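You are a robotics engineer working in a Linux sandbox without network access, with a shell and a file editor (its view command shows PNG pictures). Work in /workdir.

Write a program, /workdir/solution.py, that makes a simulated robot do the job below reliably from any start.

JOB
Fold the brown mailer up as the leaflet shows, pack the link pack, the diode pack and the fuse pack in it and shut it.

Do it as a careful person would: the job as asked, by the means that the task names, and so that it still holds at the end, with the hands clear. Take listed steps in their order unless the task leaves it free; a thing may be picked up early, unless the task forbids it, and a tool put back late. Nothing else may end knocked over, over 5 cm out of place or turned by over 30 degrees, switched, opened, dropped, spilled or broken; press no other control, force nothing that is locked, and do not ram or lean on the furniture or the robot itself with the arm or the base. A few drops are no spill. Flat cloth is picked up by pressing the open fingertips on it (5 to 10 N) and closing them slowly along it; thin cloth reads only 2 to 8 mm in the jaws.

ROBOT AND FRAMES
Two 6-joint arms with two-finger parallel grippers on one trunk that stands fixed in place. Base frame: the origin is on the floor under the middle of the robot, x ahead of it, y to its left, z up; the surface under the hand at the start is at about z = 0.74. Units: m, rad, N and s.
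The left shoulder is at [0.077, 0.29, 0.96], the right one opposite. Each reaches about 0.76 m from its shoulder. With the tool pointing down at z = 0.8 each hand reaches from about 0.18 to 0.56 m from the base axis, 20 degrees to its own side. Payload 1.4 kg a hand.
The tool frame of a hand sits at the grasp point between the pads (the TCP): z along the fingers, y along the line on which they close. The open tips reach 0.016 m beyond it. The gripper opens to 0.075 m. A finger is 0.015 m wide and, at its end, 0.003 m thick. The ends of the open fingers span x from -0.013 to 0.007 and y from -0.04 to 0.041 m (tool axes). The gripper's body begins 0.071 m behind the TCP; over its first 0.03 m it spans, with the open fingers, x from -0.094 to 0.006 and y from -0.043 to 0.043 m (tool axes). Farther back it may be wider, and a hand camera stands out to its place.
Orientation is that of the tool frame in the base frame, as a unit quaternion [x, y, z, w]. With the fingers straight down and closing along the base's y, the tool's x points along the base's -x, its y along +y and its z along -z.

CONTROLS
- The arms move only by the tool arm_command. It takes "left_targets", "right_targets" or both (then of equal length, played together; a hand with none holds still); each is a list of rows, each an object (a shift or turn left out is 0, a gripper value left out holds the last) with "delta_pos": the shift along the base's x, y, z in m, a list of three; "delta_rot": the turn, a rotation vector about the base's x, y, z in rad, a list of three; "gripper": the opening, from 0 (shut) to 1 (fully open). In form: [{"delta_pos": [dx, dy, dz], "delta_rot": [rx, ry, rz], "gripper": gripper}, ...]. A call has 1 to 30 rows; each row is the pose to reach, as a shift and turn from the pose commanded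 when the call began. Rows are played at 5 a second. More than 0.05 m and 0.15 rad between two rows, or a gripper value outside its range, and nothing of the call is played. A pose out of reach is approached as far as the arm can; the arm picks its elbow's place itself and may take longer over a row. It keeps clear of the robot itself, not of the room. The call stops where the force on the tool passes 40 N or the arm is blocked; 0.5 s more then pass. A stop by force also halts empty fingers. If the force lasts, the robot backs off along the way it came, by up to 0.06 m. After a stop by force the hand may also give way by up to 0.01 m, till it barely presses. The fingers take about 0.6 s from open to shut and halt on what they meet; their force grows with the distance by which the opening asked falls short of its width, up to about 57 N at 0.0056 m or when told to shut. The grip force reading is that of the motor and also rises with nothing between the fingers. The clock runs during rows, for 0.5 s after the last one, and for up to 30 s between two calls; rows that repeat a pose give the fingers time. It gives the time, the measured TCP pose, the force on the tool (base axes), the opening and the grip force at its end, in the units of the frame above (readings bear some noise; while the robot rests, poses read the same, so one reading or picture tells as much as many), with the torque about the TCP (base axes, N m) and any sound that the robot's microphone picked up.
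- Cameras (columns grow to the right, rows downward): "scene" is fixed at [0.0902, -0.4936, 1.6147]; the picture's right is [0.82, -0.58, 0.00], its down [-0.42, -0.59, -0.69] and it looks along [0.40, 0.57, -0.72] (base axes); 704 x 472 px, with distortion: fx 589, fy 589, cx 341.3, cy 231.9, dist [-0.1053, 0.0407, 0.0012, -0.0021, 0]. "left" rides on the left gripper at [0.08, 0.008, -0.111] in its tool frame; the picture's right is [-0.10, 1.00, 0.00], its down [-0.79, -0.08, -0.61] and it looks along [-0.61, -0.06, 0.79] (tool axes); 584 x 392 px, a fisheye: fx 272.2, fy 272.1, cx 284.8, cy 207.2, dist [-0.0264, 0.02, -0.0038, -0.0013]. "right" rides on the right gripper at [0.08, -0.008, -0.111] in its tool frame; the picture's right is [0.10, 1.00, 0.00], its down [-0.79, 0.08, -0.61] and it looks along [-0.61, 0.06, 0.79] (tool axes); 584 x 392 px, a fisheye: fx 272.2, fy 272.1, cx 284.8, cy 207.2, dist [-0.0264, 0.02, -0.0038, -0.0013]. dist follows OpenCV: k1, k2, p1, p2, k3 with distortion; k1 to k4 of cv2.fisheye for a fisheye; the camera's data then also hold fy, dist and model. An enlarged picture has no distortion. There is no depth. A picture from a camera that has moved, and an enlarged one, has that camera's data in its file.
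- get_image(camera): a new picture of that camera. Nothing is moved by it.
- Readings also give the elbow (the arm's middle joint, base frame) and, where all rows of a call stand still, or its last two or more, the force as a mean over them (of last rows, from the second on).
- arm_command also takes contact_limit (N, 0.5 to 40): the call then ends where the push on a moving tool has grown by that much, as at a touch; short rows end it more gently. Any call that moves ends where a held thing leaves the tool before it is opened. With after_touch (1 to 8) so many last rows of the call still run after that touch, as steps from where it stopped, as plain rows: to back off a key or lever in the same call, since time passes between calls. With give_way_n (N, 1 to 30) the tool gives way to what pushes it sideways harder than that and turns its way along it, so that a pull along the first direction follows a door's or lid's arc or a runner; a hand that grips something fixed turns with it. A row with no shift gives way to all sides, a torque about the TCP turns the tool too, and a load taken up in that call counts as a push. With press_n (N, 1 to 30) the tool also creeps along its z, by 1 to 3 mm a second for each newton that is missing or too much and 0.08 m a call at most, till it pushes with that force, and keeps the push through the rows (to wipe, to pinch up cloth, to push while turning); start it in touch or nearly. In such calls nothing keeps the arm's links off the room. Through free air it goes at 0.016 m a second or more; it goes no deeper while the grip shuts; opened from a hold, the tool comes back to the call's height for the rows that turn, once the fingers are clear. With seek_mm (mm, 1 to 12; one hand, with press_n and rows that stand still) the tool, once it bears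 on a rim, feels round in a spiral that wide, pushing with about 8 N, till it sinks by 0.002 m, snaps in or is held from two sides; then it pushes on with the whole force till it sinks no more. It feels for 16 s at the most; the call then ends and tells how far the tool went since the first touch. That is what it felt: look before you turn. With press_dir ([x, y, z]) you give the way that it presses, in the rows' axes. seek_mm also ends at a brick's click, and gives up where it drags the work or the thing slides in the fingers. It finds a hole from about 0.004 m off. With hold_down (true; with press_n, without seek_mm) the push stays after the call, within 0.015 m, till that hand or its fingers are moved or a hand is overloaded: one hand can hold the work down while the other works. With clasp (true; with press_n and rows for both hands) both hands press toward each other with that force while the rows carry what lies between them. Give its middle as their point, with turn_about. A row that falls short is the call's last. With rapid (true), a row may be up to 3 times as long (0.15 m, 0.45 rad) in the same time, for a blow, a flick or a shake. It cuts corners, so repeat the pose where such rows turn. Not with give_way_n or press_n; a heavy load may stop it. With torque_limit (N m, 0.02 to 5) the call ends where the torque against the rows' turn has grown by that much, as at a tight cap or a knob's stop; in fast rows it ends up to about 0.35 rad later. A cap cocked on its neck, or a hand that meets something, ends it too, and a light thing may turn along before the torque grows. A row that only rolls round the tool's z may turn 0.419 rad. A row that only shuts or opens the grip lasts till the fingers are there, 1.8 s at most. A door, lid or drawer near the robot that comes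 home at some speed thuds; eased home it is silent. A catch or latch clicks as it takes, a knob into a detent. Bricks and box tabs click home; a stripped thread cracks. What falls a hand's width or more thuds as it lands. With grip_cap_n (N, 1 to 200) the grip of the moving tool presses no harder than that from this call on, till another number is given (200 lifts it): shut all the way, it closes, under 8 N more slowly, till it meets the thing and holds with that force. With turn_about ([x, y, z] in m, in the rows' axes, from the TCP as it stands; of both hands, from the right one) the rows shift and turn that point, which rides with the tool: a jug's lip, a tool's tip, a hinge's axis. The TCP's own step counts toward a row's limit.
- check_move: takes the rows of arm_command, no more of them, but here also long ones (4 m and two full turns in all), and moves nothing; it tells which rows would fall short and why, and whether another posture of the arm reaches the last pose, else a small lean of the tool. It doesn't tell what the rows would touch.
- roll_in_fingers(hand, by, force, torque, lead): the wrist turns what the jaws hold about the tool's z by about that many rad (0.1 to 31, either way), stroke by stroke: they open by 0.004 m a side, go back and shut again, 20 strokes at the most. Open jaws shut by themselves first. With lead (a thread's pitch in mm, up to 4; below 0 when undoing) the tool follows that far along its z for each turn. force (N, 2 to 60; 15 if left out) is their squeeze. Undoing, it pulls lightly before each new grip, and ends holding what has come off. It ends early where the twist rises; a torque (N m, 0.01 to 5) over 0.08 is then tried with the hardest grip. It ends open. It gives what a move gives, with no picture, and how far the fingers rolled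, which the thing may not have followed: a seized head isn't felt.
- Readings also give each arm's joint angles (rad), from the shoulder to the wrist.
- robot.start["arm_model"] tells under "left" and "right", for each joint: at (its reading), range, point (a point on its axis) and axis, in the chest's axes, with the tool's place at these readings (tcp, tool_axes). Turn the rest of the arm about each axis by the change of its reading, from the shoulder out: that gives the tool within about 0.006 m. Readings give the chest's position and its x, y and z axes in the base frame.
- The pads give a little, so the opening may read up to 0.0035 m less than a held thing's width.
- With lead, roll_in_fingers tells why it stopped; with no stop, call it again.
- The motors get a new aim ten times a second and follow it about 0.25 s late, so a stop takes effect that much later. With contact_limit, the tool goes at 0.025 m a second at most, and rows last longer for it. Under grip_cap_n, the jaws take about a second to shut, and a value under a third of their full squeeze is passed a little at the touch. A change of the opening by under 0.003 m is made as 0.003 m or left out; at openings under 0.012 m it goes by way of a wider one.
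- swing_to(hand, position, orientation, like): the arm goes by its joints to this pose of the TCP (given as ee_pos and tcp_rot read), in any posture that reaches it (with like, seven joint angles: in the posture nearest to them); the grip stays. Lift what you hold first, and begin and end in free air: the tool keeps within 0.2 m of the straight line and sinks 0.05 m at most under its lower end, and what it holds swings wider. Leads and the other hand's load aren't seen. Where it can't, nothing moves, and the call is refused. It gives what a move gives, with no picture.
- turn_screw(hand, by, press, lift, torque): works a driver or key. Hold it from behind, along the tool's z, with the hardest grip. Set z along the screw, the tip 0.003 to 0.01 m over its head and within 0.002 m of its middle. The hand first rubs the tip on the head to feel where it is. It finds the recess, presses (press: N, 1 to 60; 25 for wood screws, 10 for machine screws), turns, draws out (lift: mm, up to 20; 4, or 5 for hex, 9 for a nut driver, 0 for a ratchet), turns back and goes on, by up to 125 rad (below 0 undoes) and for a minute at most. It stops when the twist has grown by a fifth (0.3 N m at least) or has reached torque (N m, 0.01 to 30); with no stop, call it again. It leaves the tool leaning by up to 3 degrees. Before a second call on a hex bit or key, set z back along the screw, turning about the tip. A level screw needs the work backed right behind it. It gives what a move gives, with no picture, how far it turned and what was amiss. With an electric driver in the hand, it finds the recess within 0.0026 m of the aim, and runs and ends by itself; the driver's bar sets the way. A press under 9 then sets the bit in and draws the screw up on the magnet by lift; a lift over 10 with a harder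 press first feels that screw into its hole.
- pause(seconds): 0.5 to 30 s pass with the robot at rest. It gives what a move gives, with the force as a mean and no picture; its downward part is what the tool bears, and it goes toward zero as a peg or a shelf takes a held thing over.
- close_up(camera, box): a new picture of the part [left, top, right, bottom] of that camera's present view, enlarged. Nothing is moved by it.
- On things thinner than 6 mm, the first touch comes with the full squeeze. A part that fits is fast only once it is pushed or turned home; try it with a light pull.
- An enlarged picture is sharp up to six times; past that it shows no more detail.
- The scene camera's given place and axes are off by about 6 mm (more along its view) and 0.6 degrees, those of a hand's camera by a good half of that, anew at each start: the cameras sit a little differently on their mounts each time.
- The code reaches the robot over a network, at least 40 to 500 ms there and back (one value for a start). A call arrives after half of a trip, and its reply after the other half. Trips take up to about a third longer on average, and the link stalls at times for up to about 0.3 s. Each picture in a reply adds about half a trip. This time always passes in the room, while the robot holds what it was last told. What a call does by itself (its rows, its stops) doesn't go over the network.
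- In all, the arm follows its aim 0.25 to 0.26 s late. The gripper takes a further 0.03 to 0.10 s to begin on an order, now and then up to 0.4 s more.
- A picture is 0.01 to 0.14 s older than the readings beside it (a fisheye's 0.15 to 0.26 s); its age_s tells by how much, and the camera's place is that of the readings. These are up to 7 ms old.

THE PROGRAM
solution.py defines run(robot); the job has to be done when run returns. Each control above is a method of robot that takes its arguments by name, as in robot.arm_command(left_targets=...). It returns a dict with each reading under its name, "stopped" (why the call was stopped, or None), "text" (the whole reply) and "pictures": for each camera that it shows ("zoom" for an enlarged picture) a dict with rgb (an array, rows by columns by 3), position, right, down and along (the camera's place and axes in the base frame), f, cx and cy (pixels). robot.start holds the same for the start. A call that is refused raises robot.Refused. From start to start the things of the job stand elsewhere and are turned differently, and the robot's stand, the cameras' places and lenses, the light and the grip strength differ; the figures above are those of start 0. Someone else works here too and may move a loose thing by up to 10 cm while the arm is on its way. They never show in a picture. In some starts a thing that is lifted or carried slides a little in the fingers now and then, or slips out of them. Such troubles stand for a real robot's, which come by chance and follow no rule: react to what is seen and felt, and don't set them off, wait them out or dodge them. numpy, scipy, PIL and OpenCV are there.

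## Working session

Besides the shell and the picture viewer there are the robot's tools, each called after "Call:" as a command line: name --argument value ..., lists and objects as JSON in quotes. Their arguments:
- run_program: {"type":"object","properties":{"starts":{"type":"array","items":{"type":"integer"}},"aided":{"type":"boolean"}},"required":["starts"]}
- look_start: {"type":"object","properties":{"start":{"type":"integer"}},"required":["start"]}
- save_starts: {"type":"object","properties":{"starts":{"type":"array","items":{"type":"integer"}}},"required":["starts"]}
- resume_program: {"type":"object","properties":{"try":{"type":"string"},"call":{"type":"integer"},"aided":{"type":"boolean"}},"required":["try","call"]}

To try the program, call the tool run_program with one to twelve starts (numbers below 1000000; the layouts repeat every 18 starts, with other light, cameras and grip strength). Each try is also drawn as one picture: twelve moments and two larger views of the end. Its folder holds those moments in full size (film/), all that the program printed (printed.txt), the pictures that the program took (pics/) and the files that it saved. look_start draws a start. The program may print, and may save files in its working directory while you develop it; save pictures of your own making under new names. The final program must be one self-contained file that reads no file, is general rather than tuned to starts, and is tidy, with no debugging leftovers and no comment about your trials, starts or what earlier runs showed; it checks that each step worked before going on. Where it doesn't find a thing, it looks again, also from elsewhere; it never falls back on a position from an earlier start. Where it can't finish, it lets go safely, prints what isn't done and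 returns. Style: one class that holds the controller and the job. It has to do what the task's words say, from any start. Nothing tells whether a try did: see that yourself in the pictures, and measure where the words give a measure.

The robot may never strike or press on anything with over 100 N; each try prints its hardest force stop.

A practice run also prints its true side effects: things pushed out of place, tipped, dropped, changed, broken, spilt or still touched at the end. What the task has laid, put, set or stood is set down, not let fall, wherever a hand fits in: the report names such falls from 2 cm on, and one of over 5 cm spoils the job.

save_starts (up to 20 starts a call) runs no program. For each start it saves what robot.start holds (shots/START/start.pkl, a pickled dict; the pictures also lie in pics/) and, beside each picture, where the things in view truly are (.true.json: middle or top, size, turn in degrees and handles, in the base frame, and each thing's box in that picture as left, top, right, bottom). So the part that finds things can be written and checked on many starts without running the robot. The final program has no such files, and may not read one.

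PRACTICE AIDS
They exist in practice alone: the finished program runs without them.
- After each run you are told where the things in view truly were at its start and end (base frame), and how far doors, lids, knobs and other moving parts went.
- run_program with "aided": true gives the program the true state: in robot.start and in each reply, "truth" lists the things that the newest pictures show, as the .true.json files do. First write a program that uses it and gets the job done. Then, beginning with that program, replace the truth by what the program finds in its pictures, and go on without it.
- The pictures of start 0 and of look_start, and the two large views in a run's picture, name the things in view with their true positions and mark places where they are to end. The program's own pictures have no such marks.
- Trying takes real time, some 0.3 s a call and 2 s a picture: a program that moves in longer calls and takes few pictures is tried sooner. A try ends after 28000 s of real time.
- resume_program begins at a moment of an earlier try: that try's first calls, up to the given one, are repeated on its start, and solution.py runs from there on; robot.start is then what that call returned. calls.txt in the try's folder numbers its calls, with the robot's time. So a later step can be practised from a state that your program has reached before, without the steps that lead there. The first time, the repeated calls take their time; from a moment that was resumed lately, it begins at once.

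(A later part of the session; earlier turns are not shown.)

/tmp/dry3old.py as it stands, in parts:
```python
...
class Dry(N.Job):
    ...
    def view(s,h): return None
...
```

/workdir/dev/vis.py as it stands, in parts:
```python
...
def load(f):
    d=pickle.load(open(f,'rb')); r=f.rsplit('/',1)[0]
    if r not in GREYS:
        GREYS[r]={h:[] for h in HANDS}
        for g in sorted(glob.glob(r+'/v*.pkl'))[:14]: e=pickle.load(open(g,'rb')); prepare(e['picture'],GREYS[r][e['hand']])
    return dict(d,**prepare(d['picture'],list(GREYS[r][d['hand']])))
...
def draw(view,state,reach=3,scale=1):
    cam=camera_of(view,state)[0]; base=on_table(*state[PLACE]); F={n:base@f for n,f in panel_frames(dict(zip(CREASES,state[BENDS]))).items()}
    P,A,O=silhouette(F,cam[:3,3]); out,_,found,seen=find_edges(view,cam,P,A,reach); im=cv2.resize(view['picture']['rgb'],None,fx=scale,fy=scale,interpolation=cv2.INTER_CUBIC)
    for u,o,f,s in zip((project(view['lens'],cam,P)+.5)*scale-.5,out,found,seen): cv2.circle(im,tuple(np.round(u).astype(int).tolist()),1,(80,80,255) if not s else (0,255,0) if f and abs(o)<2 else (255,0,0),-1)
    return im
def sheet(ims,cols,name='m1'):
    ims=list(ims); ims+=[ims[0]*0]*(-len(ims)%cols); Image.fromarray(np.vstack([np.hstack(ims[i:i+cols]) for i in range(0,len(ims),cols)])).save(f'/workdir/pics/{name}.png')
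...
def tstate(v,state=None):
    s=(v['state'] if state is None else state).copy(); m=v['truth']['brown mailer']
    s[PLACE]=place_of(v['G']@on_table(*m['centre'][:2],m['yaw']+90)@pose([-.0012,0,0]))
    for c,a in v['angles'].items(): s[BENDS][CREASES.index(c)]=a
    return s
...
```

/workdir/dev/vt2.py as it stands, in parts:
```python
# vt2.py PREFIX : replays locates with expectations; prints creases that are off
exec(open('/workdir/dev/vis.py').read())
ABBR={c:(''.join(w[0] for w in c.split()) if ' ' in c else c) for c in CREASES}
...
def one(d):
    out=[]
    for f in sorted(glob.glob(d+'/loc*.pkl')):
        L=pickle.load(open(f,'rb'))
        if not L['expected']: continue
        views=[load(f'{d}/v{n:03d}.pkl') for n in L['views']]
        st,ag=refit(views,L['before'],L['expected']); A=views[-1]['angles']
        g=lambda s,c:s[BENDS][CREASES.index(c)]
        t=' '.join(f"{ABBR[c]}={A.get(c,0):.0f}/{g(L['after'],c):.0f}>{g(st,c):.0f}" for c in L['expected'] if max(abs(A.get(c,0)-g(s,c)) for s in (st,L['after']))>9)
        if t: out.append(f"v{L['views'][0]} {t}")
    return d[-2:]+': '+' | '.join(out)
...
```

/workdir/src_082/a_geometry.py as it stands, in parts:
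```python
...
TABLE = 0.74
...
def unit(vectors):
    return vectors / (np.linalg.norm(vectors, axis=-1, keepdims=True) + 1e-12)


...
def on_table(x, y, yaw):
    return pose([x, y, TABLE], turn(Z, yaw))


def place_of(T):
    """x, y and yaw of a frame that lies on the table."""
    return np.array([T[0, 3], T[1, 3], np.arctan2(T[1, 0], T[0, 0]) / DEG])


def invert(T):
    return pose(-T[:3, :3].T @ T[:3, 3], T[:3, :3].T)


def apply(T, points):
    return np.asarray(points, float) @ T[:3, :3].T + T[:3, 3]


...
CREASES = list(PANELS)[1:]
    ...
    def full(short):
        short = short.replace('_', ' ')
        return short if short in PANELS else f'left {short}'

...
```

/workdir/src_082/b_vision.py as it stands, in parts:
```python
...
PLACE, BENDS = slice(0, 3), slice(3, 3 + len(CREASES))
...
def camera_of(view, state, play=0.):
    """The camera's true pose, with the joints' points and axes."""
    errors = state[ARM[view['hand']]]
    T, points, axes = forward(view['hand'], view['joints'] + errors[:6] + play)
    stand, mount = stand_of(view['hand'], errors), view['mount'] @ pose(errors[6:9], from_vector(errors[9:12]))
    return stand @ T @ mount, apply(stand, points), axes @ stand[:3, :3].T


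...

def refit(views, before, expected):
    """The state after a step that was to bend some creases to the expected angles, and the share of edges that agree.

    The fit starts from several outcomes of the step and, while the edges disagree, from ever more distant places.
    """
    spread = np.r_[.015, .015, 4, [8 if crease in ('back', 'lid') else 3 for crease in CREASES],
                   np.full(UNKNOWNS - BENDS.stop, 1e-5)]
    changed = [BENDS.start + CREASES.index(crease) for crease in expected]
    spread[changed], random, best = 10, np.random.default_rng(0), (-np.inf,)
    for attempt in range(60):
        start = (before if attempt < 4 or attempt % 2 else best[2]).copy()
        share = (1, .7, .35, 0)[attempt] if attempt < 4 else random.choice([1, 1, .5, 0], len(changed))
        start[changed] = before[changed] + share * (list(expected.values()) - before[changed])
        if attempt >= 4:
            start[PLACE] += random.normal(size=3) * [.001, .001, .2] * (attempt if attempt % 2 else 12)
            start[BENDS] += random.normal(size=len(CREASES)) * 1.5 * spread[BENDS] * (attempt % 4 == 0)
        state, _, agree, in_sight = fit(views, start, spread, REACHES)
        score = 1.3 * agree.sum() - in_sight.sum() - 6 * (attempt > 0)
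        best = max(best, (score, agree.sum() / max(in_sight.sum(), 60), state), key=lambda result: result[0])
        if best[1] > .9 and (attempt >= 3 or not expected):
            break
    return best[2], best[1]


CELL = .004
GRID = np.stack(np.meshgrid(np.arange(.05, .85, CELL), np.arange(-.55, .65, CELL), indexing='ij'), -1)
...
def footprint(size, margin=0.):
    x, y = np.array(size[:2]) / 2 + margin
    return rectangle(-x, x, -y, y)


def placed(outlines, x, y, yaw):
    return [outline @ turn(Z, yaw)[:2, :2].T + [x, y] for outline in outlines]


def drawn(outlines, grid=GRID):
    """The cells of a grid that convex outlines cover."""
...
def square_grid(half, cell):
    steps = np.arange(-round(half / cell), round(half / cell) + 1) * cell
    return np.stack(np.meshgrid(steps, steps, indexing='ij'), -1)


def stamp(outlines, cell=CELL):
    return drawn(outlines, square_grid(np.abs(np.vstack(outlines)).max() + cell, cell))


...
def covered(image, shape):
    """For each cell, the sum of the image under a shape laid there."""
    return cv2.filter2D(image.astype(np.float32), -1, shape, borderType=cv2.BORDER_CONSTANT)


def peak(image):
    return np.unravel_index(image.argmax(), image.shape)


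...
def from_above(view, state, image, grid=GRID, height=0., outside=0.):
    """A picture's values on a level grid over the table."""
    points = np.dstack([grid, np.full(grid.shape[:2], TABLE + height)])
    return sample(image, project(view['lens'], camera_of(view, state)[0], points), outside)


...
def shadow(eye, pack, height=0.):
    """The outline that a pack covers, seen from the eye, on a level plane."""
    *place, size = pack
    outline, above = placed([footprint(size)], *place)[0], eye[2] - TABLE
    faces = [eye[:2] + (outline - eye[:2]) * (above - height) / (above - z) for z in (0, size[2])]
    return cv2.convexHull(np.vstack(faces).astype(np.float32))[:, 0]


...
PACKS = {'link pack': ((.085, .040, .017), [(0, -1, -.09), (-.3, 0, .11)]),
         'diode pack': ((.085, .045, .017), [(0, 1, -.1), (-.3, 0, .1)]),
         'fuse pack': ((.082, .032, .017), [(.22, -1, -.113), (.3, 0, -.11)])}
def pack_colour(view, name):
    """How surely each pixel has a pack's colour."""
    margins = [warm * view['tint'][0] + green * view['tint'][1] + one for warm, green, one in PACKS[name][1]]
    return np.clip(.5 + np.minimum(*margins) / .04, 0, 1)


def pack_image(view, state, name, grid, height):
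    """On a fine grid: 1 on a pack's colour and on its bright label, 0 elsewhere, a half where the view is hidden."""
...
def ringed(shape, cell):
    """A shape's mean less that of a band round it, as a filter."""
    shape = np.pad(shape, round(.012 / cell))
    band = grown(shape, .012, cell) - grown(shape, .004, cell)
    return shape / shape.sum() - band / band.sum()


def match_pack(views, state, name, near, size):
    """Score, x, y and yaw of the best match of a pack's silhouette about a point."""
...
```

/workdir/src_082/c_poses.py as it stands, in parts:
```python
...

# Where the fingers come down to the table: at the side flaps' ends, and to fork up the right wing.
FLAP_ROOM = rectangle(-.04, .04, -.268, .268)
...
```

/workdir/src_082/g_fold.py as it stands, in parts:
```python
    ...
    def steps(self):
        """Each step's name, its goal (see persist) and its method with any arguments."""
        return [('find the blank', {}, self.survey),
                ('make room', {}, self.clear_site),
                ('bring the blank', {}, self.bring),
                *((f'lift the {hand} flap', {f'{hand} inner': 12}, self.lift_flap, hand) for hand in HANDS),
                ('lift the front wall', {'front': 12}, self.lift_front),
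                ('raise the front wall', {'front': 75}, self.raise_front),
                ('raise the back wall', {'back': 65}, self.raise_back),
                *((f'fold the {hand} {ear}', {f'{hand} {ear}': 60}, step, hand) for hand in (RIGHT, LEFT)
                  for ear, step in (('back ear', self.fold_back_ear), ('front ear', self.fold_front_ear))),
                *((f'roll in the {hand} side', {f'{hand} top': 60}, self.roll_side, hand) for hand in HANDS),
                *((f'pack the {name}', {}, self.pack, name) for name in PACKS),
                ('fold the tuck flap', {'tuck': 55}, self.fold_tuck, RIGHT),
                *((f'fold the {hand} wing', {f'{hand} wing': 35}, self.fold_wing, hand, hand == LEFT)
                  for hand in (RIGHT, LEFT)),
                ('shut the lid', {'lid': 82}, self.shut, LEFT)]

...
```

```bash
cd /workdir; cat > dev/pin.py <<'E'
exec(open('/workdir/dev/vis.py').read())
ims=[]
for d in sorted(glob.glob('/workdir/runs/08[12]_*')):
    for f in sorted(glob.glob(d+'/loc*.pkl')):
        L=pickle.load(open(f,'rb'))
        if L['step']=='raise the back wall' and not L['expected']:
            views=[load(f'{d}/v{n:03d}.pkl') for n in L['views']]
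            if len(views)>1: continue
            txt=d[-12:]
            t=tstate(views[-1],L['before'])
            for exp in ({}, {'back':20,'lid':5,'right wing':22}):
                st,ag=refit(views,L['before'],exp)
                e=place_of(invert(on_table(*st[PLACE]))@on_table(*t[PLACE]))
                txt+=f" | {ag:.2f} {np.round(e*[1e3,1e3,1],1)} "+' '.join(f"{c}={t[BENDS][CREASES.index(c)]:.0f}/{st[BENDS][CREASES.index(c)]:.0f}" for c in ('front','back','lid','right wing'))
                if not exp and d[-3:] in ('118','120','t73','119'): ims.append(draw(views[0],st))
            print(txt,flush=True); break
sheet(ims,2)
E
python3 dev/pin.py
```

```text
/081_start73 | 0.79 [ 7.6 -9.9  0.5] front=87/94 back=22/19 lid=4/14 right wing=23/17 | 0.76 [ 5.3 -1.9  0. ] front=87/93 back=22/19 lid=4/15 right wing=23/13
/081_start74 | 0.81 [ 1.3 -0.6  1.6] front=87/89 back=20/19 lid=6/6 right wing=24/23 | 0.81 [ 0.9 -0.5  1.7] front=87/89 back=20/19 lid=6/7 right wing=24/25
/081_start75 | 0.71 [ 0.8 -0.8  1.7] front=87/88 back=17/16 lid=9/9 right wing=23/23 | 0.70 [ 0.6 -0.3  1.6] front=87/88 back=17/16 lid=9/10 right wing=23/25
/081_start76 | 0.83 [ 1.3 -1.5  0.1] front=87/90 back=21/19 lid=5/7 right wing=22/22 | 0.82 [ 1.1 -1.2  0.1] front=87/90 back=21/18 lid=5/7 right wing=22/23
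/081_start77 | 0.85 [ 3.  -1.9  0.4] front=86/88 back=23/21 lid=3/4 right wing=24/23 | 0.85 [ 2.9 -1.5  0.4] front=86/88 back=23/21 lid=3/5 right wing=24/24
/081_start78 | 0.81 [ 0.2 -3.4  0.8] front=86/87 back=24/24 lid=2/2 right wing=24/24 | 0.81 [-0.1 -2.6  0.8] front=86/87 back=24/23 lid=2/3 right wing=24/25
/081_start79 | 0.83 [ 1.1 -2.9  0.8] front=87/88 back=18/18 lid=8/8 right wing=23/24 | 0.83 [ 1.  -2.6  0.8] front=87/88 back=18/17 lid=8/9 right wing=23/25
/081_start81 | 0.75 [3.  4.  0.8] front=87/90 back=21/19 lid=5/5 right wing=22/24 | 0.75 [2.7 4.6 0.8] front=87/89 back=21/19 lid=5/6 right wing=22/26
/081_start82 | 0.73 [ 2.5 -4.6  1.7] front=86/88 back=12/12 lid=12/12 right wing=22/22 | 0.72 [ 1.7 -2.2  1.5] front=86/88 back=12/11 lid=12/13 right wing=22/23
/081_start84 | 0.81 [ 1.2 -2.5  0.7] front=86/88 back=22/22 lid=3/4 right wing=23/24 | 0.78 [ 0.8 -2.1  0.7] front=86/87 back=22/21 lid=3/4 right wing=23/26
/081_start85 | 0.78 [-1.7 -4.7  1.6] front=86/88 back=18/16 lid=7/8 right wing=24/23 | 0.78 [-1.9 -4.4  1.5] front=86/88 back=18/15 lid=7/10 right wing=24/24
/081_start89 | 0.72 [ 1.2 -2.8  0.5] front=87/88 back=20/19 lid=5/6 right wing=24/23 | 0.72 [ 1.  -2.1  0.5] front=87/88 back=20/19 lid=5/6 right wing=24/24
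082_start108 | 0.62 [ 1.5 -0.4  1.2] front=87/89 back=20/19 lid=4/5 right wing=24/23 | 0.62 [ 1.3 -0.1  1.2] front=87/88 back=20/19 lid=4/6 right wing=24/24
082_start114 | 0.82 [ 0.9  0.7 -0.4] front=86/88 back=21/21 lid=4/4 right wing=23/23 | 0.84 [ 0.5  1.1 -0.4] front=86/88 back=21/21 lid=4/5 right wing=23/25
082_start115 | 0.82 [ 2.4 -2.5  1.3] front=85/87 back=19/19 lid=7/7 right wing=23/23 | 0.80 [ 2.  -2.7  1.4] front=85/87 back=19/18 lid=7/7 right wing=23/24
082_start116 | 0.77 [ 3.6 -0.4  0.9] front=87/89 back=24/22 lid=3/4 right wing=23/24 | 0.77 [3.3 0.4 0.9] front=87/88 back=24/21 lid=3/4 right wing=23/25
082_start118 | 0.59 [0.4 2.3 0.5] front=86/86 back=16/15 lid=8/10 right wing=23/24 | 0.59 [-0.2  6.   0.1] front=86/86 back=16/13 lid=8/12 right wing=23/26
082_start119 | 0.87 [ 4.5 -2.7  0.1] front=86/89 back=22/21 lid=4/4 right wing=23/23 | 0.87 [ 4.3 -2.4  0.1] front=86/89 back=22/21 lid=4/5 right wing=23/23
082_start120 | 0.67 [ 1.6 -1.6  0.5] front=86/88 back=19/19 lid=7/7 right wing=23/24 | 0.67 [ 0.8 -0.7  0.6] front=86/87 back=19/18 lid=7/8 right wing=23/27
082_start121 | 0.86 [-0.2  3.8  0.1] front=87/89 back=21/18 lid=5/7 right wing=23/23 | 0.83 [-0.4  4.2  0.1] front=87/89 back=21/17 lid=5/9 right wing=23/25
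082_start122 | 0.82 [ 1.8 -3.2  0.9] front=86/88 back=16/15 lid=9/10 right wing=23/22 | 0.82 [ 1.7 -3.   0.9] front=86/88 back=16/15 lid=9/11 right wing=23/23
082_start123 | 0.79 [ 2.3  0.1 -0.1] front=87/89 back=22/20 lid=4/4 right wing=24/23 | 0.79 [ 2.1  0.1 -0.1] front=87/88 back=22/20 lid=4/5 right wing=24/24
082_start124 | 0.71 [ 1.6 -2.5  0.2] front=86/89 back=20/19 lid=5/6 right wing=23/23 | 0.70 [ 0.5 -0.   0. ] front=86/88 back=20/18 lid=5/8 right wing=23/27
082_start125 | 0.71 [ 0.1 -1.6  1. ] front=87/88 back=21/20 lid=4/5 right wing=23/23 | 0.70 [-0.3  0.1  0.9] front=87/87 back=21/20 lid=4/6 right wing=23/24
```

View /workdir/pics/m1.png

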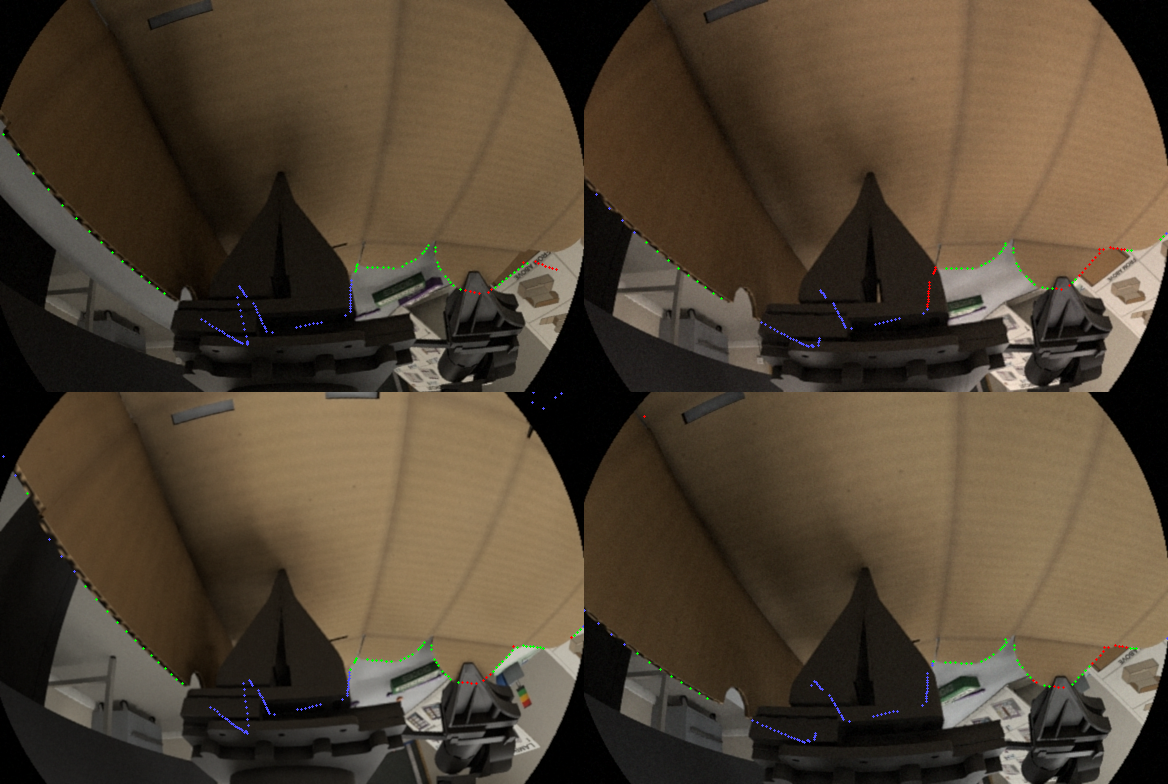

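```bash
cd /workdir; python3 dev/lg.py 082_start121 20 20 | cut -c1-210 | sed -e 's/\[[a-z]*([-0-9,]*)[-0-9,]*\] *//g' | head -24; python3 dev/lg.py 082_start122 20 20 | cut -c1-210 | sed -e 's/\[[a-z]*([-0-9,]*)[-0-9,]*\] *//g' | head -16; grep -n -E "TEXT|rest L|STOP" runs/082_start121/log.txt | sed -e 's/\[[a-z]*([-0-9,]*)[-0-9,]*\] *//g' | cut -c1-170 | sed -n 18,60p
```

```text
== 20 shut the lid call 458 t 994
459 shut L(55,21,208)e(0,2,1)g60f[-9,0,-2] box(-1,2)-0
460 stage L(35,20,163)e(-4,0,4)g48f[9,0,2] lid=3 tuck=108
461 stage L(32,18,154)e(1,-1,8)g33f[7,0,3] lid=6 tuck=123
462 stage L(10,17,138)e(10,-4,19)g37f[6,0,5] back=91 lid=20 tuck=127
463 rise_from_lid L(-24,106,233)e(-4,-1,3)g60f[7,-2,1] box(-33,115)1 tilt10 lid=1 tuck=92
RECOVER the lid caught on the tray
464 withdraw L(-28,121,330)e(0,-3,2)g72f[-6,-1,-4] box(-35,114)1 lid=4 tuck=82
465 withdraw R(-53,218,242)e(1,2,4)g25f[0,0,-3] front=90
LOC v96 [ 0.376  0.162 -3.27 ] 0.5s 0.96 off(1,2)-0.3 lid=4/3 lfe=90/74! lbe=90/76! li=93/88
469 grip_front R(-59,66,101)e(-1,4,-3)g34f[-4,6,1] box(1,2)-0
470 grip_front R(-59,64,44)e(-1,2,-0)g34f[1,0,2]
471 grip R(-59,63,45)e(-1,1,1)g2.7f[1,1,4] box(2,2)-0 tilt1
472 take_hold R(-60,64,41)e(-2,2,-3)g2.7f[0,0,16]
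TEXT 473 row 14 (left hand): the arm was blocked (forearm on something outside); the com
473 fold_wing L(65,138,151)e(0,0,0)g0.0f[6,2,0] STOP stopped in row 14 (left hand): the arm was blocked (forearm on s
RECOVER stopped in row 14 (left hand): the arm was blocked (forearm on something outside); the commanded pose is now the measured one
474 steady R(-60,65,40)e(-2,3,-4)g2.7f[-4,6,16] box(2,2)-0
TEXT 475 row 10 (left hand): the arm was blocked (forearm on something outside); the com
475 withdraw L(56,141,187)e(0,0,0)g25f[3,2,1] STOP stopped in row 10 (left hand): the arm was blocked (forearm on s
TEXT 476 row 11 (left hand): the arm was blocked
476 withdraw L(50,144,227)e(0,0,0)g37f[2,0,3] STOP stopped in row 11 (left hand): the arm was blocked; the commande
477 withdraw R(-58,85,138)e(0,-1,1)g24f[-1,-1,-3]
END shut the lid 478 1047.3  box(2,2)-0 lid=4 tuck=82 lfe=90 lbe=90 lo=90 lt=86 li=93 lw=84 rt=85 rw=93
== 20 shut the lid call 390 t 798
391 shut L(54,25,200)e(-1,6,-8)g60f[-7,3,-2] box(3,1)1
392 stage L(29,21,158)e(-10,2,-2)g46f[6,0,2] lid=6 tuck=108
393 stage L(34,22,152)e(-2,4,2)g32f[4,-1,4] lid=8 tuck=125
394 stage L(8,21,135)e(5,4,10)g36f[4,0,6] lid=24
395 stage L(-21,20,100)e(-2,3,5)g36f[2,-2,2] lid=56 tuck=120
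396 stage L(-27,20,76)e(-6,1,-5)g42f[-1,0,6] box(5,1)1 lid=74 tuck=108
397 stage L(-40,20,85)e(8,3,-4)g60f[-3,3,2] box(0,2)2 lid=71 tuck=103
398 stage L(-44,22,67)e(10,4,-5)g60f[-4,2,9] lid=91 tuck=88
400 rise_from_lid L(-74,117,232)e(-0,5,2)g60f[3,-3,1]
LOC v68 [0.376 0.022 5.653] 0.4s 0.98 off(1,-1)-0.4 lid=91/85! lfe=90/78! lbe=90/80! lt=89/67! li=90/66! rt=90/85 ri=90/104!
END shut the lid 403 834.7  box(1,-1)-0 lid=91 lfe=90 lbe=90 lo=90 lt=89 li=90 lw=91 ro=90 rt=90 ri=90 rw=90
317:  324 t690 rest L(-41,212,152)e(0,0,0)g0.0f[3,0,2] box(2,-3)-0 lo=90 lt=87 li=92 rfe=90 rbe=90 ro=90 rt=87 ri=93 rw=-1 STOP stopped in row 12 (left hand): the arm was
321:  327 t699 rest L(-59,212,131)e(-9,2,-9)g0.0f[0,1,3] R(-52,210,136)e(-2,-0,-4)g0.0f[0,1,3] box(2,-3)-0 lfe=90 lbe=90 lo=90 lt=87 li=92 rfe=90 ro=90 rt=87 ri=93 rw=-1
322:  328 t701 rest L(-58,209,132)e(-8,-1,-8)g0.0f[-1,2,0] box(2,-3)-0 lfe=90 lbe=90 lo=90 lt=87 li=92 rfe=90 ro=90 rt=87 ri=93 rw=-1
327:  333 t709 rest L(320,239,95)e(-1,1,-1)g0.0f[14,0,0] box(2,-0)-0 front=89 back=91 lid=-1 rfe=90 rbe=90 ro=90 rt=87 ri=93 rw=-1
328:  334 t713 rest L(-51,207,149)e(-1,-3,9)g0.0f[4,0,1] box(2,-0)-0 lfe=90 lo=90 lt=87 li=92 rfe=90 rbe=90 ro=90 rt=87 ri=93 rw=-1
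331:  337 t719 rest L(-48,208,148)e(2,-2,8)g0.0f[5,0,0] box(2,-0)-0 lfe=90 lo=90 lt=87 li=92 rfe=90 rbe=90 ro=90 rt=87 ri=93 rw=-1
335:  343 t733 rest L(-48,207,149)e(2,-3,9)g0.0f[4,0,1] box(2,-0)-0 lfe=90 lbe=90 lo=90 lt=87 li=92 rfe=90 ro=90 rt=87 ri=93 rw=-1
341:  350 t748 rest L(-49,208,148)e(1,-2,8)g0.0f[4,0,2] box(1,2)-0 lfe=90 lbe=90 lo=90 lt=87 li=92 rfe=90 ro=90 rt=87 ri=93 rw=-1
345:  356 t762 rest L(-49,208,148)e(1,-2,8)g0.0f[5,0,2] box(1,2)-0 lfe=90 lbe=90 lo=90 lt=87 li=92 rfe=90 ro=90 rt=87 ri=93 rw=-1
351:  363 t776 rest L(-48,208,149)e(2,-2,9)g0.0f[5,0,1] box(1,2)-0 lfe=90 lbe=90 lo=90 lt=87 li=92 rfe=90 ro=90 rt=87 ri=93 rw=-1
355:  369 t790 rest L(-49,208,148)e(1,-2,8)g0.0f[5,-2,1] box(1,2)-0 lfe=90 lbe=90 lo=90 lt=87 li=92 rfe=90 ro=90 rt=87 ri=93 rw=-1
380:  394 t851 rest L(-48,207,147)e(2,-3,7)g7.0f[4,0,0] box(1,2)-1 lfe=90 lbe=90 lo=90 lt=87 li=92 rfe=90 ro=90 rt=87 ri=93 rw=-2
415:  428 t930 rest L(-48,208,149)e(2,-2,9)g0.0f[4,1,1] box(-1,1)-0 front=89 back=89 lid=-1 lt=87 rfe=90 rbe=90 ro=90 rt=86 ri=93 rw=94
418:  431 t933 rest L(-49,208,148)e(1,-2,8)g0.0f[4,0,2] box(2,-0)0 tilt1 front=89 back=89 lid=-1 lt=87 rfe=90 rbe=90 ro=90 rt=86 ri=93 rw=94
429:  441 t958 rest L(-49,210,149)e(1,-0,9)g0.0f[4,0,2] box(7,-4)-3 front=88 back=89 lid=-1 lt=86 lw=57 rfe=90 rbe=90 ro=90 rt=86 ri=94 rw=94
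439:  451 t984 rest L(-49,209,148)e(1,-1,8)g0.0f[5,0,1] box(3,-4)-1 front=88 back=89 lid=-1 lt=86 lw=84 rfe=90 rbe=90 ro=90 rt=86 ri=94 rw=94
456:  466 t1020 rest L(-49,210,147)e(1,-0,7)g24.5f[4,0,0] R(-51,210,137)e(-1,0,-3)g0.0f[0,0,3] box(-35,114)1 front=90 back=90 lid=4 tuck=82 lfe=90 lbe=90 lo=90 lt=86 li=9
462:  TEXT 473 stopped in row 14 (left hand): the arm was blocked (forearm on something outside); the com ['the left forearm leant on something, up to 16 N', 'stopped in 
463:  473 t1033 fold_wing L(65,138,151)e(0,0,0)g0.0f[6,2,0] box(2,2)-0 tilt1 front=89 back=90 lbe=90 lt=86 lw=84 rfe=90 rbe=90 ro=90 rt=85 ri=94 rw=93 STOP stopped in row
466:  TEXT 475 stopped in row 10 (left hand): the arm was blocked (forearm on something outside); the com ['the left forearm leant on something, up to 20 N', 'stopped in 
467:  475 t1038 withdraw L(56,141,187)e(0,0,0)g25.1f[3,2,1] box(2,2)-0 front=89 back=90 lid=4 tuck=82 lw=84 rfe=90 rbe=90 ro=90 rt=85 ri=94 rw=93 STOP stopped in row 10 (
468:  TEXT 476 stopped in row 11 (left hand): the arm was blocked; the commanded pose is now the measured ['the left forearm leant on something, up to 23 N', 'stopped in 
469:  476 t1040 withdraw L(50,144,227)e(0,0,0)g37.0f[2,0,3] box(2,2)-0 front=89 back=90 lid=4 tuck=82 lw=84 rfe=90 rbe=90 ro=90 rt=85 ri=94 rw=93 STOP stopped in row 11 (
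```

```bash
cd /workdir; for r in runs/080_* runs/081_* runs/082_*; do b=$(basename $r); python3 dev/lg.py $b 20 20 | sed -e 's/\[[a-z]*([-0-9,]*)[-0-9,]*\] *//g' | grep -E "stage L" | head -8 | sed -e 's/.*)e(\([-0-9]*\),\([-0-9]*\),\([-0-9]*\)).*/\1,\3/' | awk -v b=$b '{printf "%8s", $1} END {print "  " b}'; done; grep -h -E " rest " runs/082_*/log.txt | sed -e 's/\[[a-z]*([-0-9,]*)[-0-9,]*\] *//g' | grep -o -E "[LR]\(-[0-9]+,2[01][0-9],1[345][0-9]\)e\([-0-9,]*\)" | sed -e 's/.*e(//; s/)//' | python3 -c "
import sys,numpy as np
a=np.array([[int(x) for x in l.split(',')] for l in sys.stdin]); print(len(a),np.percentile(a,[1,10,50,90,99],axis=0)); print(np.bincount(a[:,2]+12))"
```

```text
  -10,-0    -3,3    6,11    5,13     0,1    16,0    14,2  080_start41
   -8,-4   -2,-1     6,9   26,31   47,55   40,20   67,34 -32,-40  080_start46
    -3,1     3,6   13,14   25,29   18,18   38,19   69,33  080_start49
   -7,-4   -0,-1     7,9    8,15   17,22   31,21   68,30  080_start53
    -7,0    -4,4    9,10    8,11     1,0   15,-2   14,-1  080_start56
   -7,-4   -1,-2    11,7   13,15   11,11    22,4    22,5  080_start58
  080_start60
   -10,3   -14,5   -4,22   21,56   53,79  -5,-10 -12,-20   -9,-2  080_start61
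   -8,-4   -0,-1     7,9    6,11   -1,-1   13,-1   13,-2  080_start65
   -9,-2    -3,3    6,10     2,9   -6,-4   13,-1   10,-2  080_start66
   -8,-3    -2,1     7,9     3,9   -2,-2   14,-2   12,-3  080_start68
  080_start69
   -9,-4    -2,0    6,10    -1,8   -2,-3   12,-3   12,-6  081_start73
   -6,-4    0,-0    11,7    7,10   -2,-1   15,-1   14,-2  081_start74
   -7,-0    -1,5    8,13    5,14    -2,1   14,-0    12,2  081_start75
   -7,-5   -1,-1     9,9    7,11   -0,-3   15,-2   13,-3  081_start76
   -8,-2    -3,3    6,11    3,13   -3,-2   13,-2    12,0  081_start77
    -7,3    -3,8    4,12    5,15     1,3    17,2    14,3  081_start78
  081_start79
   -6,-2     1,2    10,9    7,16    -1,6   11,-0    14,4  081_start81
  -12,-0   -10,1     4,8   15,22  081_start82
   -5,-3     3,1   13,12   28,28  081_start84
   -9,-3    -3,1     9,8   15,18  081_start85
   -7,-3    -1,0    9,10   11,16   30,32  081_start89
   -9,-3   -1,-0    8,11    7,15     1,5    16,1    15,4  082_start108
   -7,-1    -1,1     7,9    8,16     7,7    14,0    17,5  082_start114
  -10,-0    -4,5    6,11    8,14     3,3   16,-1    14,3  082_start115
    -5,0    -1,2    8,11    2,15   -5,-0   12,-1    10,0  082_start116
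  082_start118
   -9,-3    -5,2     5,9     1,8    -5,0    15,1   13,-2  082_start119
    -6,1    -1,5    8,14    4,14    -2,2    14,1    13,2  082_start120
    -4,4     1,8   10,19  082_start121
  -10,-2    -2,2    5,10    -2,5   -6,-5    8,-4   10,-5  082_start122
   -7,-3    -1,2     6,9    -2,6   -5,-4   10,-3    8,-5  082_start123
   -8,-3    -1,0     8,9    6,12     1,3    17,1    15,1  082_start124
    -2,3     2,5    9,14    4,13    -0,1    16,2    13,1  082_start125
494 [[-6.07 -3.07 -4.  ]
 [-2.   -2.    0.  ]
 [ 1.    0.    4.  ]
 [ 3.    3.    6.  ]
 [ 5.    5.    9.  ]]
[  0   0   0   1   2   0   0   1   7   6   7  15  13  32  54  69 118 115
  31   7   7   5   0   2   1   1]
```

```bash
cd /workdir; cat dev/pk.py dev/pk2.py; ls runs | tail -50 | tr '\n' ' '; python3 dev/lg.py 082_start121 16 16 | sed -e 's/\[[a-z]*([-0-9,]*)[-0-9,]*\] *//g' | grep -E "^pack|slide|LOC|RECOVER|STOP" | cut -c1-170
```

```text
"""pack detection check over all saved views of runs: pk.py prefix..."""
exec(open('/workdir/dev/vis.py').read())
src=open('/workdir/src/b_vision.py').read(); a=src.index('def find_pack'); b=src.index('def prepare')
exec(src[a:b].replace('return found if score > .5 else None','return score, found'))
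def check(views,state,G,tr):
    out={}
    for n in PACKS:
        s,f=find_pack(views,state,n); t=tr.get(n)
        if not t: continue
        p=apply(G,t['centre']); out[n]=(s*(-1 if f[3][2]>.02 else 1),np.hypot(*(np.array(f[:2])-p[:2])),(f[2]-t['yaw']+90)%180-90)
    return out
if __name__=='__main__':
  for pre in sys.argv[1:]:
    for r in sorted(glob.glob(f'/workdir/runs/{pre}*')):
        try: S=pickle.load(open(r+'/survey.pkl','rb'))
        except Exception: continue
        vs=[load(f) for f in sorted(glob.glob(r+'/v*.pkl'))[:14]]
        o=check(vs,S['state'],S['G'],vs[-1]['truth'])
        print(r.split('/')[-1],' '.join(f'{n[:4]} {s:.2f} {1000*d:.0f}mm {a:.0f}°' for n,(s,d,a) in o.items()),flush=True)
"""single-view pack checks (hover, in tray)"""
exec(open('/workdir/dev/pk.py').read().split("if __name__")[0])
for pre in sys.argv[1:]:
  for r in sorted(glob.glob(f'/workdir/runs/{pre}*')):
    out=[]
    for f in sorted(glob.glob(r+'/v*.pkl'))[14:]:
        d=pickle.load(open(f,'rb'))
        if not (d['step'].startswith('pack') or d['step']=='make room'): continue
        v=load(f); cam=camera_of(v,v['state'])[0]
        for n in PACKS:
            t=v['truth'].get(n)
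            if not t or t['centre'][2]>.76: continue
            p=apply(v['G'],t['centre']); q=apply(invert(cam),p)
            if np.linalg.norm(q)<.27 and q[2]/np.linalg.norm(q)>.8 and q[1]/q[2]<.0:
                s,fd=find_pack([v],v['state'],n); out.append(f"{n[0]}{v['n']}:{s:.2f}/{1000*np.hypot(*(np.array(fd[:2])-p[:2])):.0f}/{(fd[2]-t['yaw']+90)%180-90:.0f}"+'SIDE'*(fd[3][2]>.02))
    print(r.split('/')[-1],' '.join(out),flush=True)
077_start36 077_start37 077_start39 077_start41 077_start42 077_start43 077_start44 077_start45 077_start46 077_start49 077_start52 077_start53 078_start42 079_start44 080_start41 080_start46 080_start49 080_start53 080_start56 080_start58 080_start60 080_start61 080_start65 080_start66 080_start68 080_start69 081_start73 081_start74 081_start75 081_start76 081_start77 081_start78 081_start79 081_start81 081_start82 081_start84 081_start85 081_start89 082_start108 082_start114 082_start115 082_start116 082_start118 082_start119 082_start120 082_start121 082_start122 082_start123 082_start124 082_start125 pack fuse pack [  0.646   0.288 -27.   ] true (array([0.648, 0.283, 0.748]), -26.0, 0, '(257,223,8)')
LOC v60 [0.394 0.057 1.445] 0.1s 0.96 off(2,-3)-0.0 lfe=90/82! lbe=90/80! lo=90/93 lt=87/91 lw=0/4 rt=87/90 rw=-1/2
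slide fuse pack [  0.682   0.375 -39.   ] left [-0.064 -0.08 ]
pack fuse pack [  0.681   0.377 -39.   ] true (array([0.683, 0.37 , 0.748]), -41.0, 0, '(295,309,8)')
pack fuse pack [  0.615   0.299 -39.   ] true (array([0.621, 0.294, 0.748]), -40.0, 0, '(231,234,8)')
slide fuse pack [  0.615   0.299 -39.   ] left [ 0.    -0.008]
pack fuse pack [  0.627   0.299 -39.   ] true (array([0.621, 0.294, 0.748]), -40.0, 0, '(231,234,8)')
RECOVER stopped in row 12 (left hand): the arm was blocked; the commanded pose is now the measured one
LOC v65 [0.394 0.054 1.604] 0.2s 0.98 off(2,-0)-0.2 lfe=90/80! lbe=90/79! lt=87/91 lw=0/5 rt=87/90 rw=-1/3
slide fuse pack [  0.721   0.272 -30.   ] left [-0.104  0.   ]
pack fuse pack None true (array([0.623, 0.286, 0.748]), -41.0, 0, '(232,226,8)')
pack fuse pack None true (array([0.623, 0.286, 0.748]), -41.0, 0, '(232,226,8)')
pack fuse pack None true (array([0.623, 0.286, 0.748]), -41.0, 0, '(232,226,8)')
LOC v72 [0.395 0.052 1.694] 0.1s 0.98 off(1,2)-0.3 lfe=90/80! lbe=90/79! lo=90/93 lt=87/91 lw=0/6 rfe=90/86 rt=87/90 rw=-1/3
pack fuse pack None true (array([0.623, 0.286, 0.748]), -41.0, 0, '(232,226,8)')
LOC v77 [0.395 0.052 1.758] 0.1s 0.96 off(1,2)-0.3 lfe=90/80! lbe=90/78! lo=90/93 lt=87/91 lw=0/6 rfe=90/83! rt=87/90 rw=-1/3
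pack fuse pack [  0.619   0.275 -24.   ] true (array([0.623, 0.286, 0.748]), -41.0, 0, '(272,121,8)')
LOC v82 [ 0.381  0.106 13.319] 0.1s 0.98 off(2,3)-0.9 lid=-0/9! lfe=90/79! lbe=90/78! lo=90/93 lt=87/91 lw=0/6 rfe=90/82! rt=87/90 rw=-2/2
LOC v83 [0.398 0.056 0.41 ] 0.1s 0.99 off(1,2)-1.0 lfe=90/79! lbe=90/78! lo=90/93 lt=87/91 lw=0/6 rfe=90/81! rt=87/90 rw=-2/2
pack fuse pack [  0.62    0.287 -39.   ] true (array([0.623, 0.286, 0.748]), -41.0, 0, '(221,230,8)')
LOC v85 [0.398 0.055 0.326] 0.1s 0.98 off(1,2)-0.9 lfe=90/78! lbe=90/77! lo=90/94 lt=87/91 lw=0/6 rfe=90/81! rt=87/90 rw=-2/3
pack fuse pack [0.398 0.106 0.   ] true (array([0.398, 0.11 , 0.751]), -1.0, 0, '(-2,52,11)')
LOC v87 [ 0.397  0.061 -0.042] 0.1s 0.99 off(2,-3)-0.5 BAD lfe=90/79! lbe=90/78! lo=90/93 lt=87/91 lw=0/6 rfe=90/81! rt=87/90 rw=-2/2
```

```bash
cd /workdir; cat > dev/pk3.py <<'E'
"""dump candidate matches for single views: pk3.py OUT prefix..."""
exec(open('/workdir/dev/vis.py').read())
cv2.setNumThreads(1)
def cands(view,state,name):
    size=PACKS[name][0]
    ray = camera_of(view, state)[0][:3, 3] - np.dstack([GRID, np.full(GRID.shape[:2], TABLE)])
    nearness = (unit(ray)[..., 2] > .3) * unit(ray)[..., 2] / (ray ** 2).sum(2)
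    w=nearness * cv2.blur(from_above(view, state, 1 - view['hidden']), (21, 21)) ** 4
    votes=w*from_above(view, state, pack_colour(view, name), height=size[2] / 2)/(w+1)
    scores=np.max([covered(votes, ringed(stamp(placed([footprint(size)], 0, 0, yaw)), CELL)) for yaw in range(0, 180, 15)], 0)
    out=[]; eye=camera_of(view,state)[0][:3,3]
    for _ in range(3):
        cell=peak(scores)
        for lying in (size,(size[0],size[2],size[1])):
            s,x,y,yaw=match_pack([view],state,name,GRID[cell],lying)
            g=square_grid(.09,.0015)+(x,y); sh=drawn([shadow(eye,(x,y,yaw,lying),lying[2]/2)],g)>0
            im=pack_image(view,state,name,g,lying[2]/2); hid=from_above(view,state,view['hidden'],g,lying[2]/2,1); col=from_above(view,state,pack_colour(view,name),g,lying[2]/2)
            out.append(dict(s=s,x=x,y=y,yaw=yaw,side=lying!=size,inside=im[sh].mean(),hid=hid[sh].mean(),col=(col*(1-hid))[sh].mean(),coarse=scores[cell],steep=unit(eye-[x,y,TABLE])[2],dist=np.linalg.norm(eye-[x,y,TABLE])))
        scores = scores * (np.linalg.norm(GRID - GRID[cell], axis=2) > .06)
    return out
if __name__=='__main__':
  res=[]
  for pre in sys.argv[2:]:
    for r in sorted(glob.glob(f'/workdir/runs/{pre}*')):
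      for f in sorted(glob.glob(r+'/v*.pkl'))[14:]:
        d=pickle.load(open(f,'rb'))
        if not (d['step'].startswith('pack') or d['step']=='make room'): continue
        v=load(f)
        for n in PACKS:
            if d['step'].startswith('pack') and n not in d['step']: continue
            t=v['truth'].get(n)
            if not t: continue
            p=apply(v['G'],t['centre']); c=cands(v,v['state'],n)
            for k in c: k['err']=np.hypot(k['x']-p[0],k['y']-p[1]); k['eyaw']=(k['yaw']-t['yaw']+90)%180-90
            res.append(dict(run=r[-12:],n=v['n'],hand=v['hand'],name=n,step=d['step'],p=p,c=c,place=v['state'][PLACE],gap=v['gaps'][v['hand']]))
      pickle.dump(res,open(sys.argv[1],'wb')); print(r,len(res),flush=True)
E
(OMP_NUM_THREADS=1 nohup python3 dev/pk3.py /tmp/pa.pkl 082_start121 082_start10 082_start11 081_start8 > /tmp/pa.log 2>&1 &) ; (OMP_NUM_THREADS=1 nohup python3 dev/pk3.py /tmp/pb.pkl 082_start120 082_start122 082_start123 082_start124 082_start125 081_start7 > /tmp/pb.log 2>&1 &); sleep 100; cat /tmp/pa.log /tmp/pb.log
```

```text
/workdir/runs/082_start121 45
/workdir/runs/082_start108 64
/workdir/runs/082_start114 95
/workdir/runs/082_start120 32
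/workdir/runs/082_start122 52
/workdir/runs/082_start123 77
/workdir/runs/082_start124 104
/workdir/runs/082_start125 122
```

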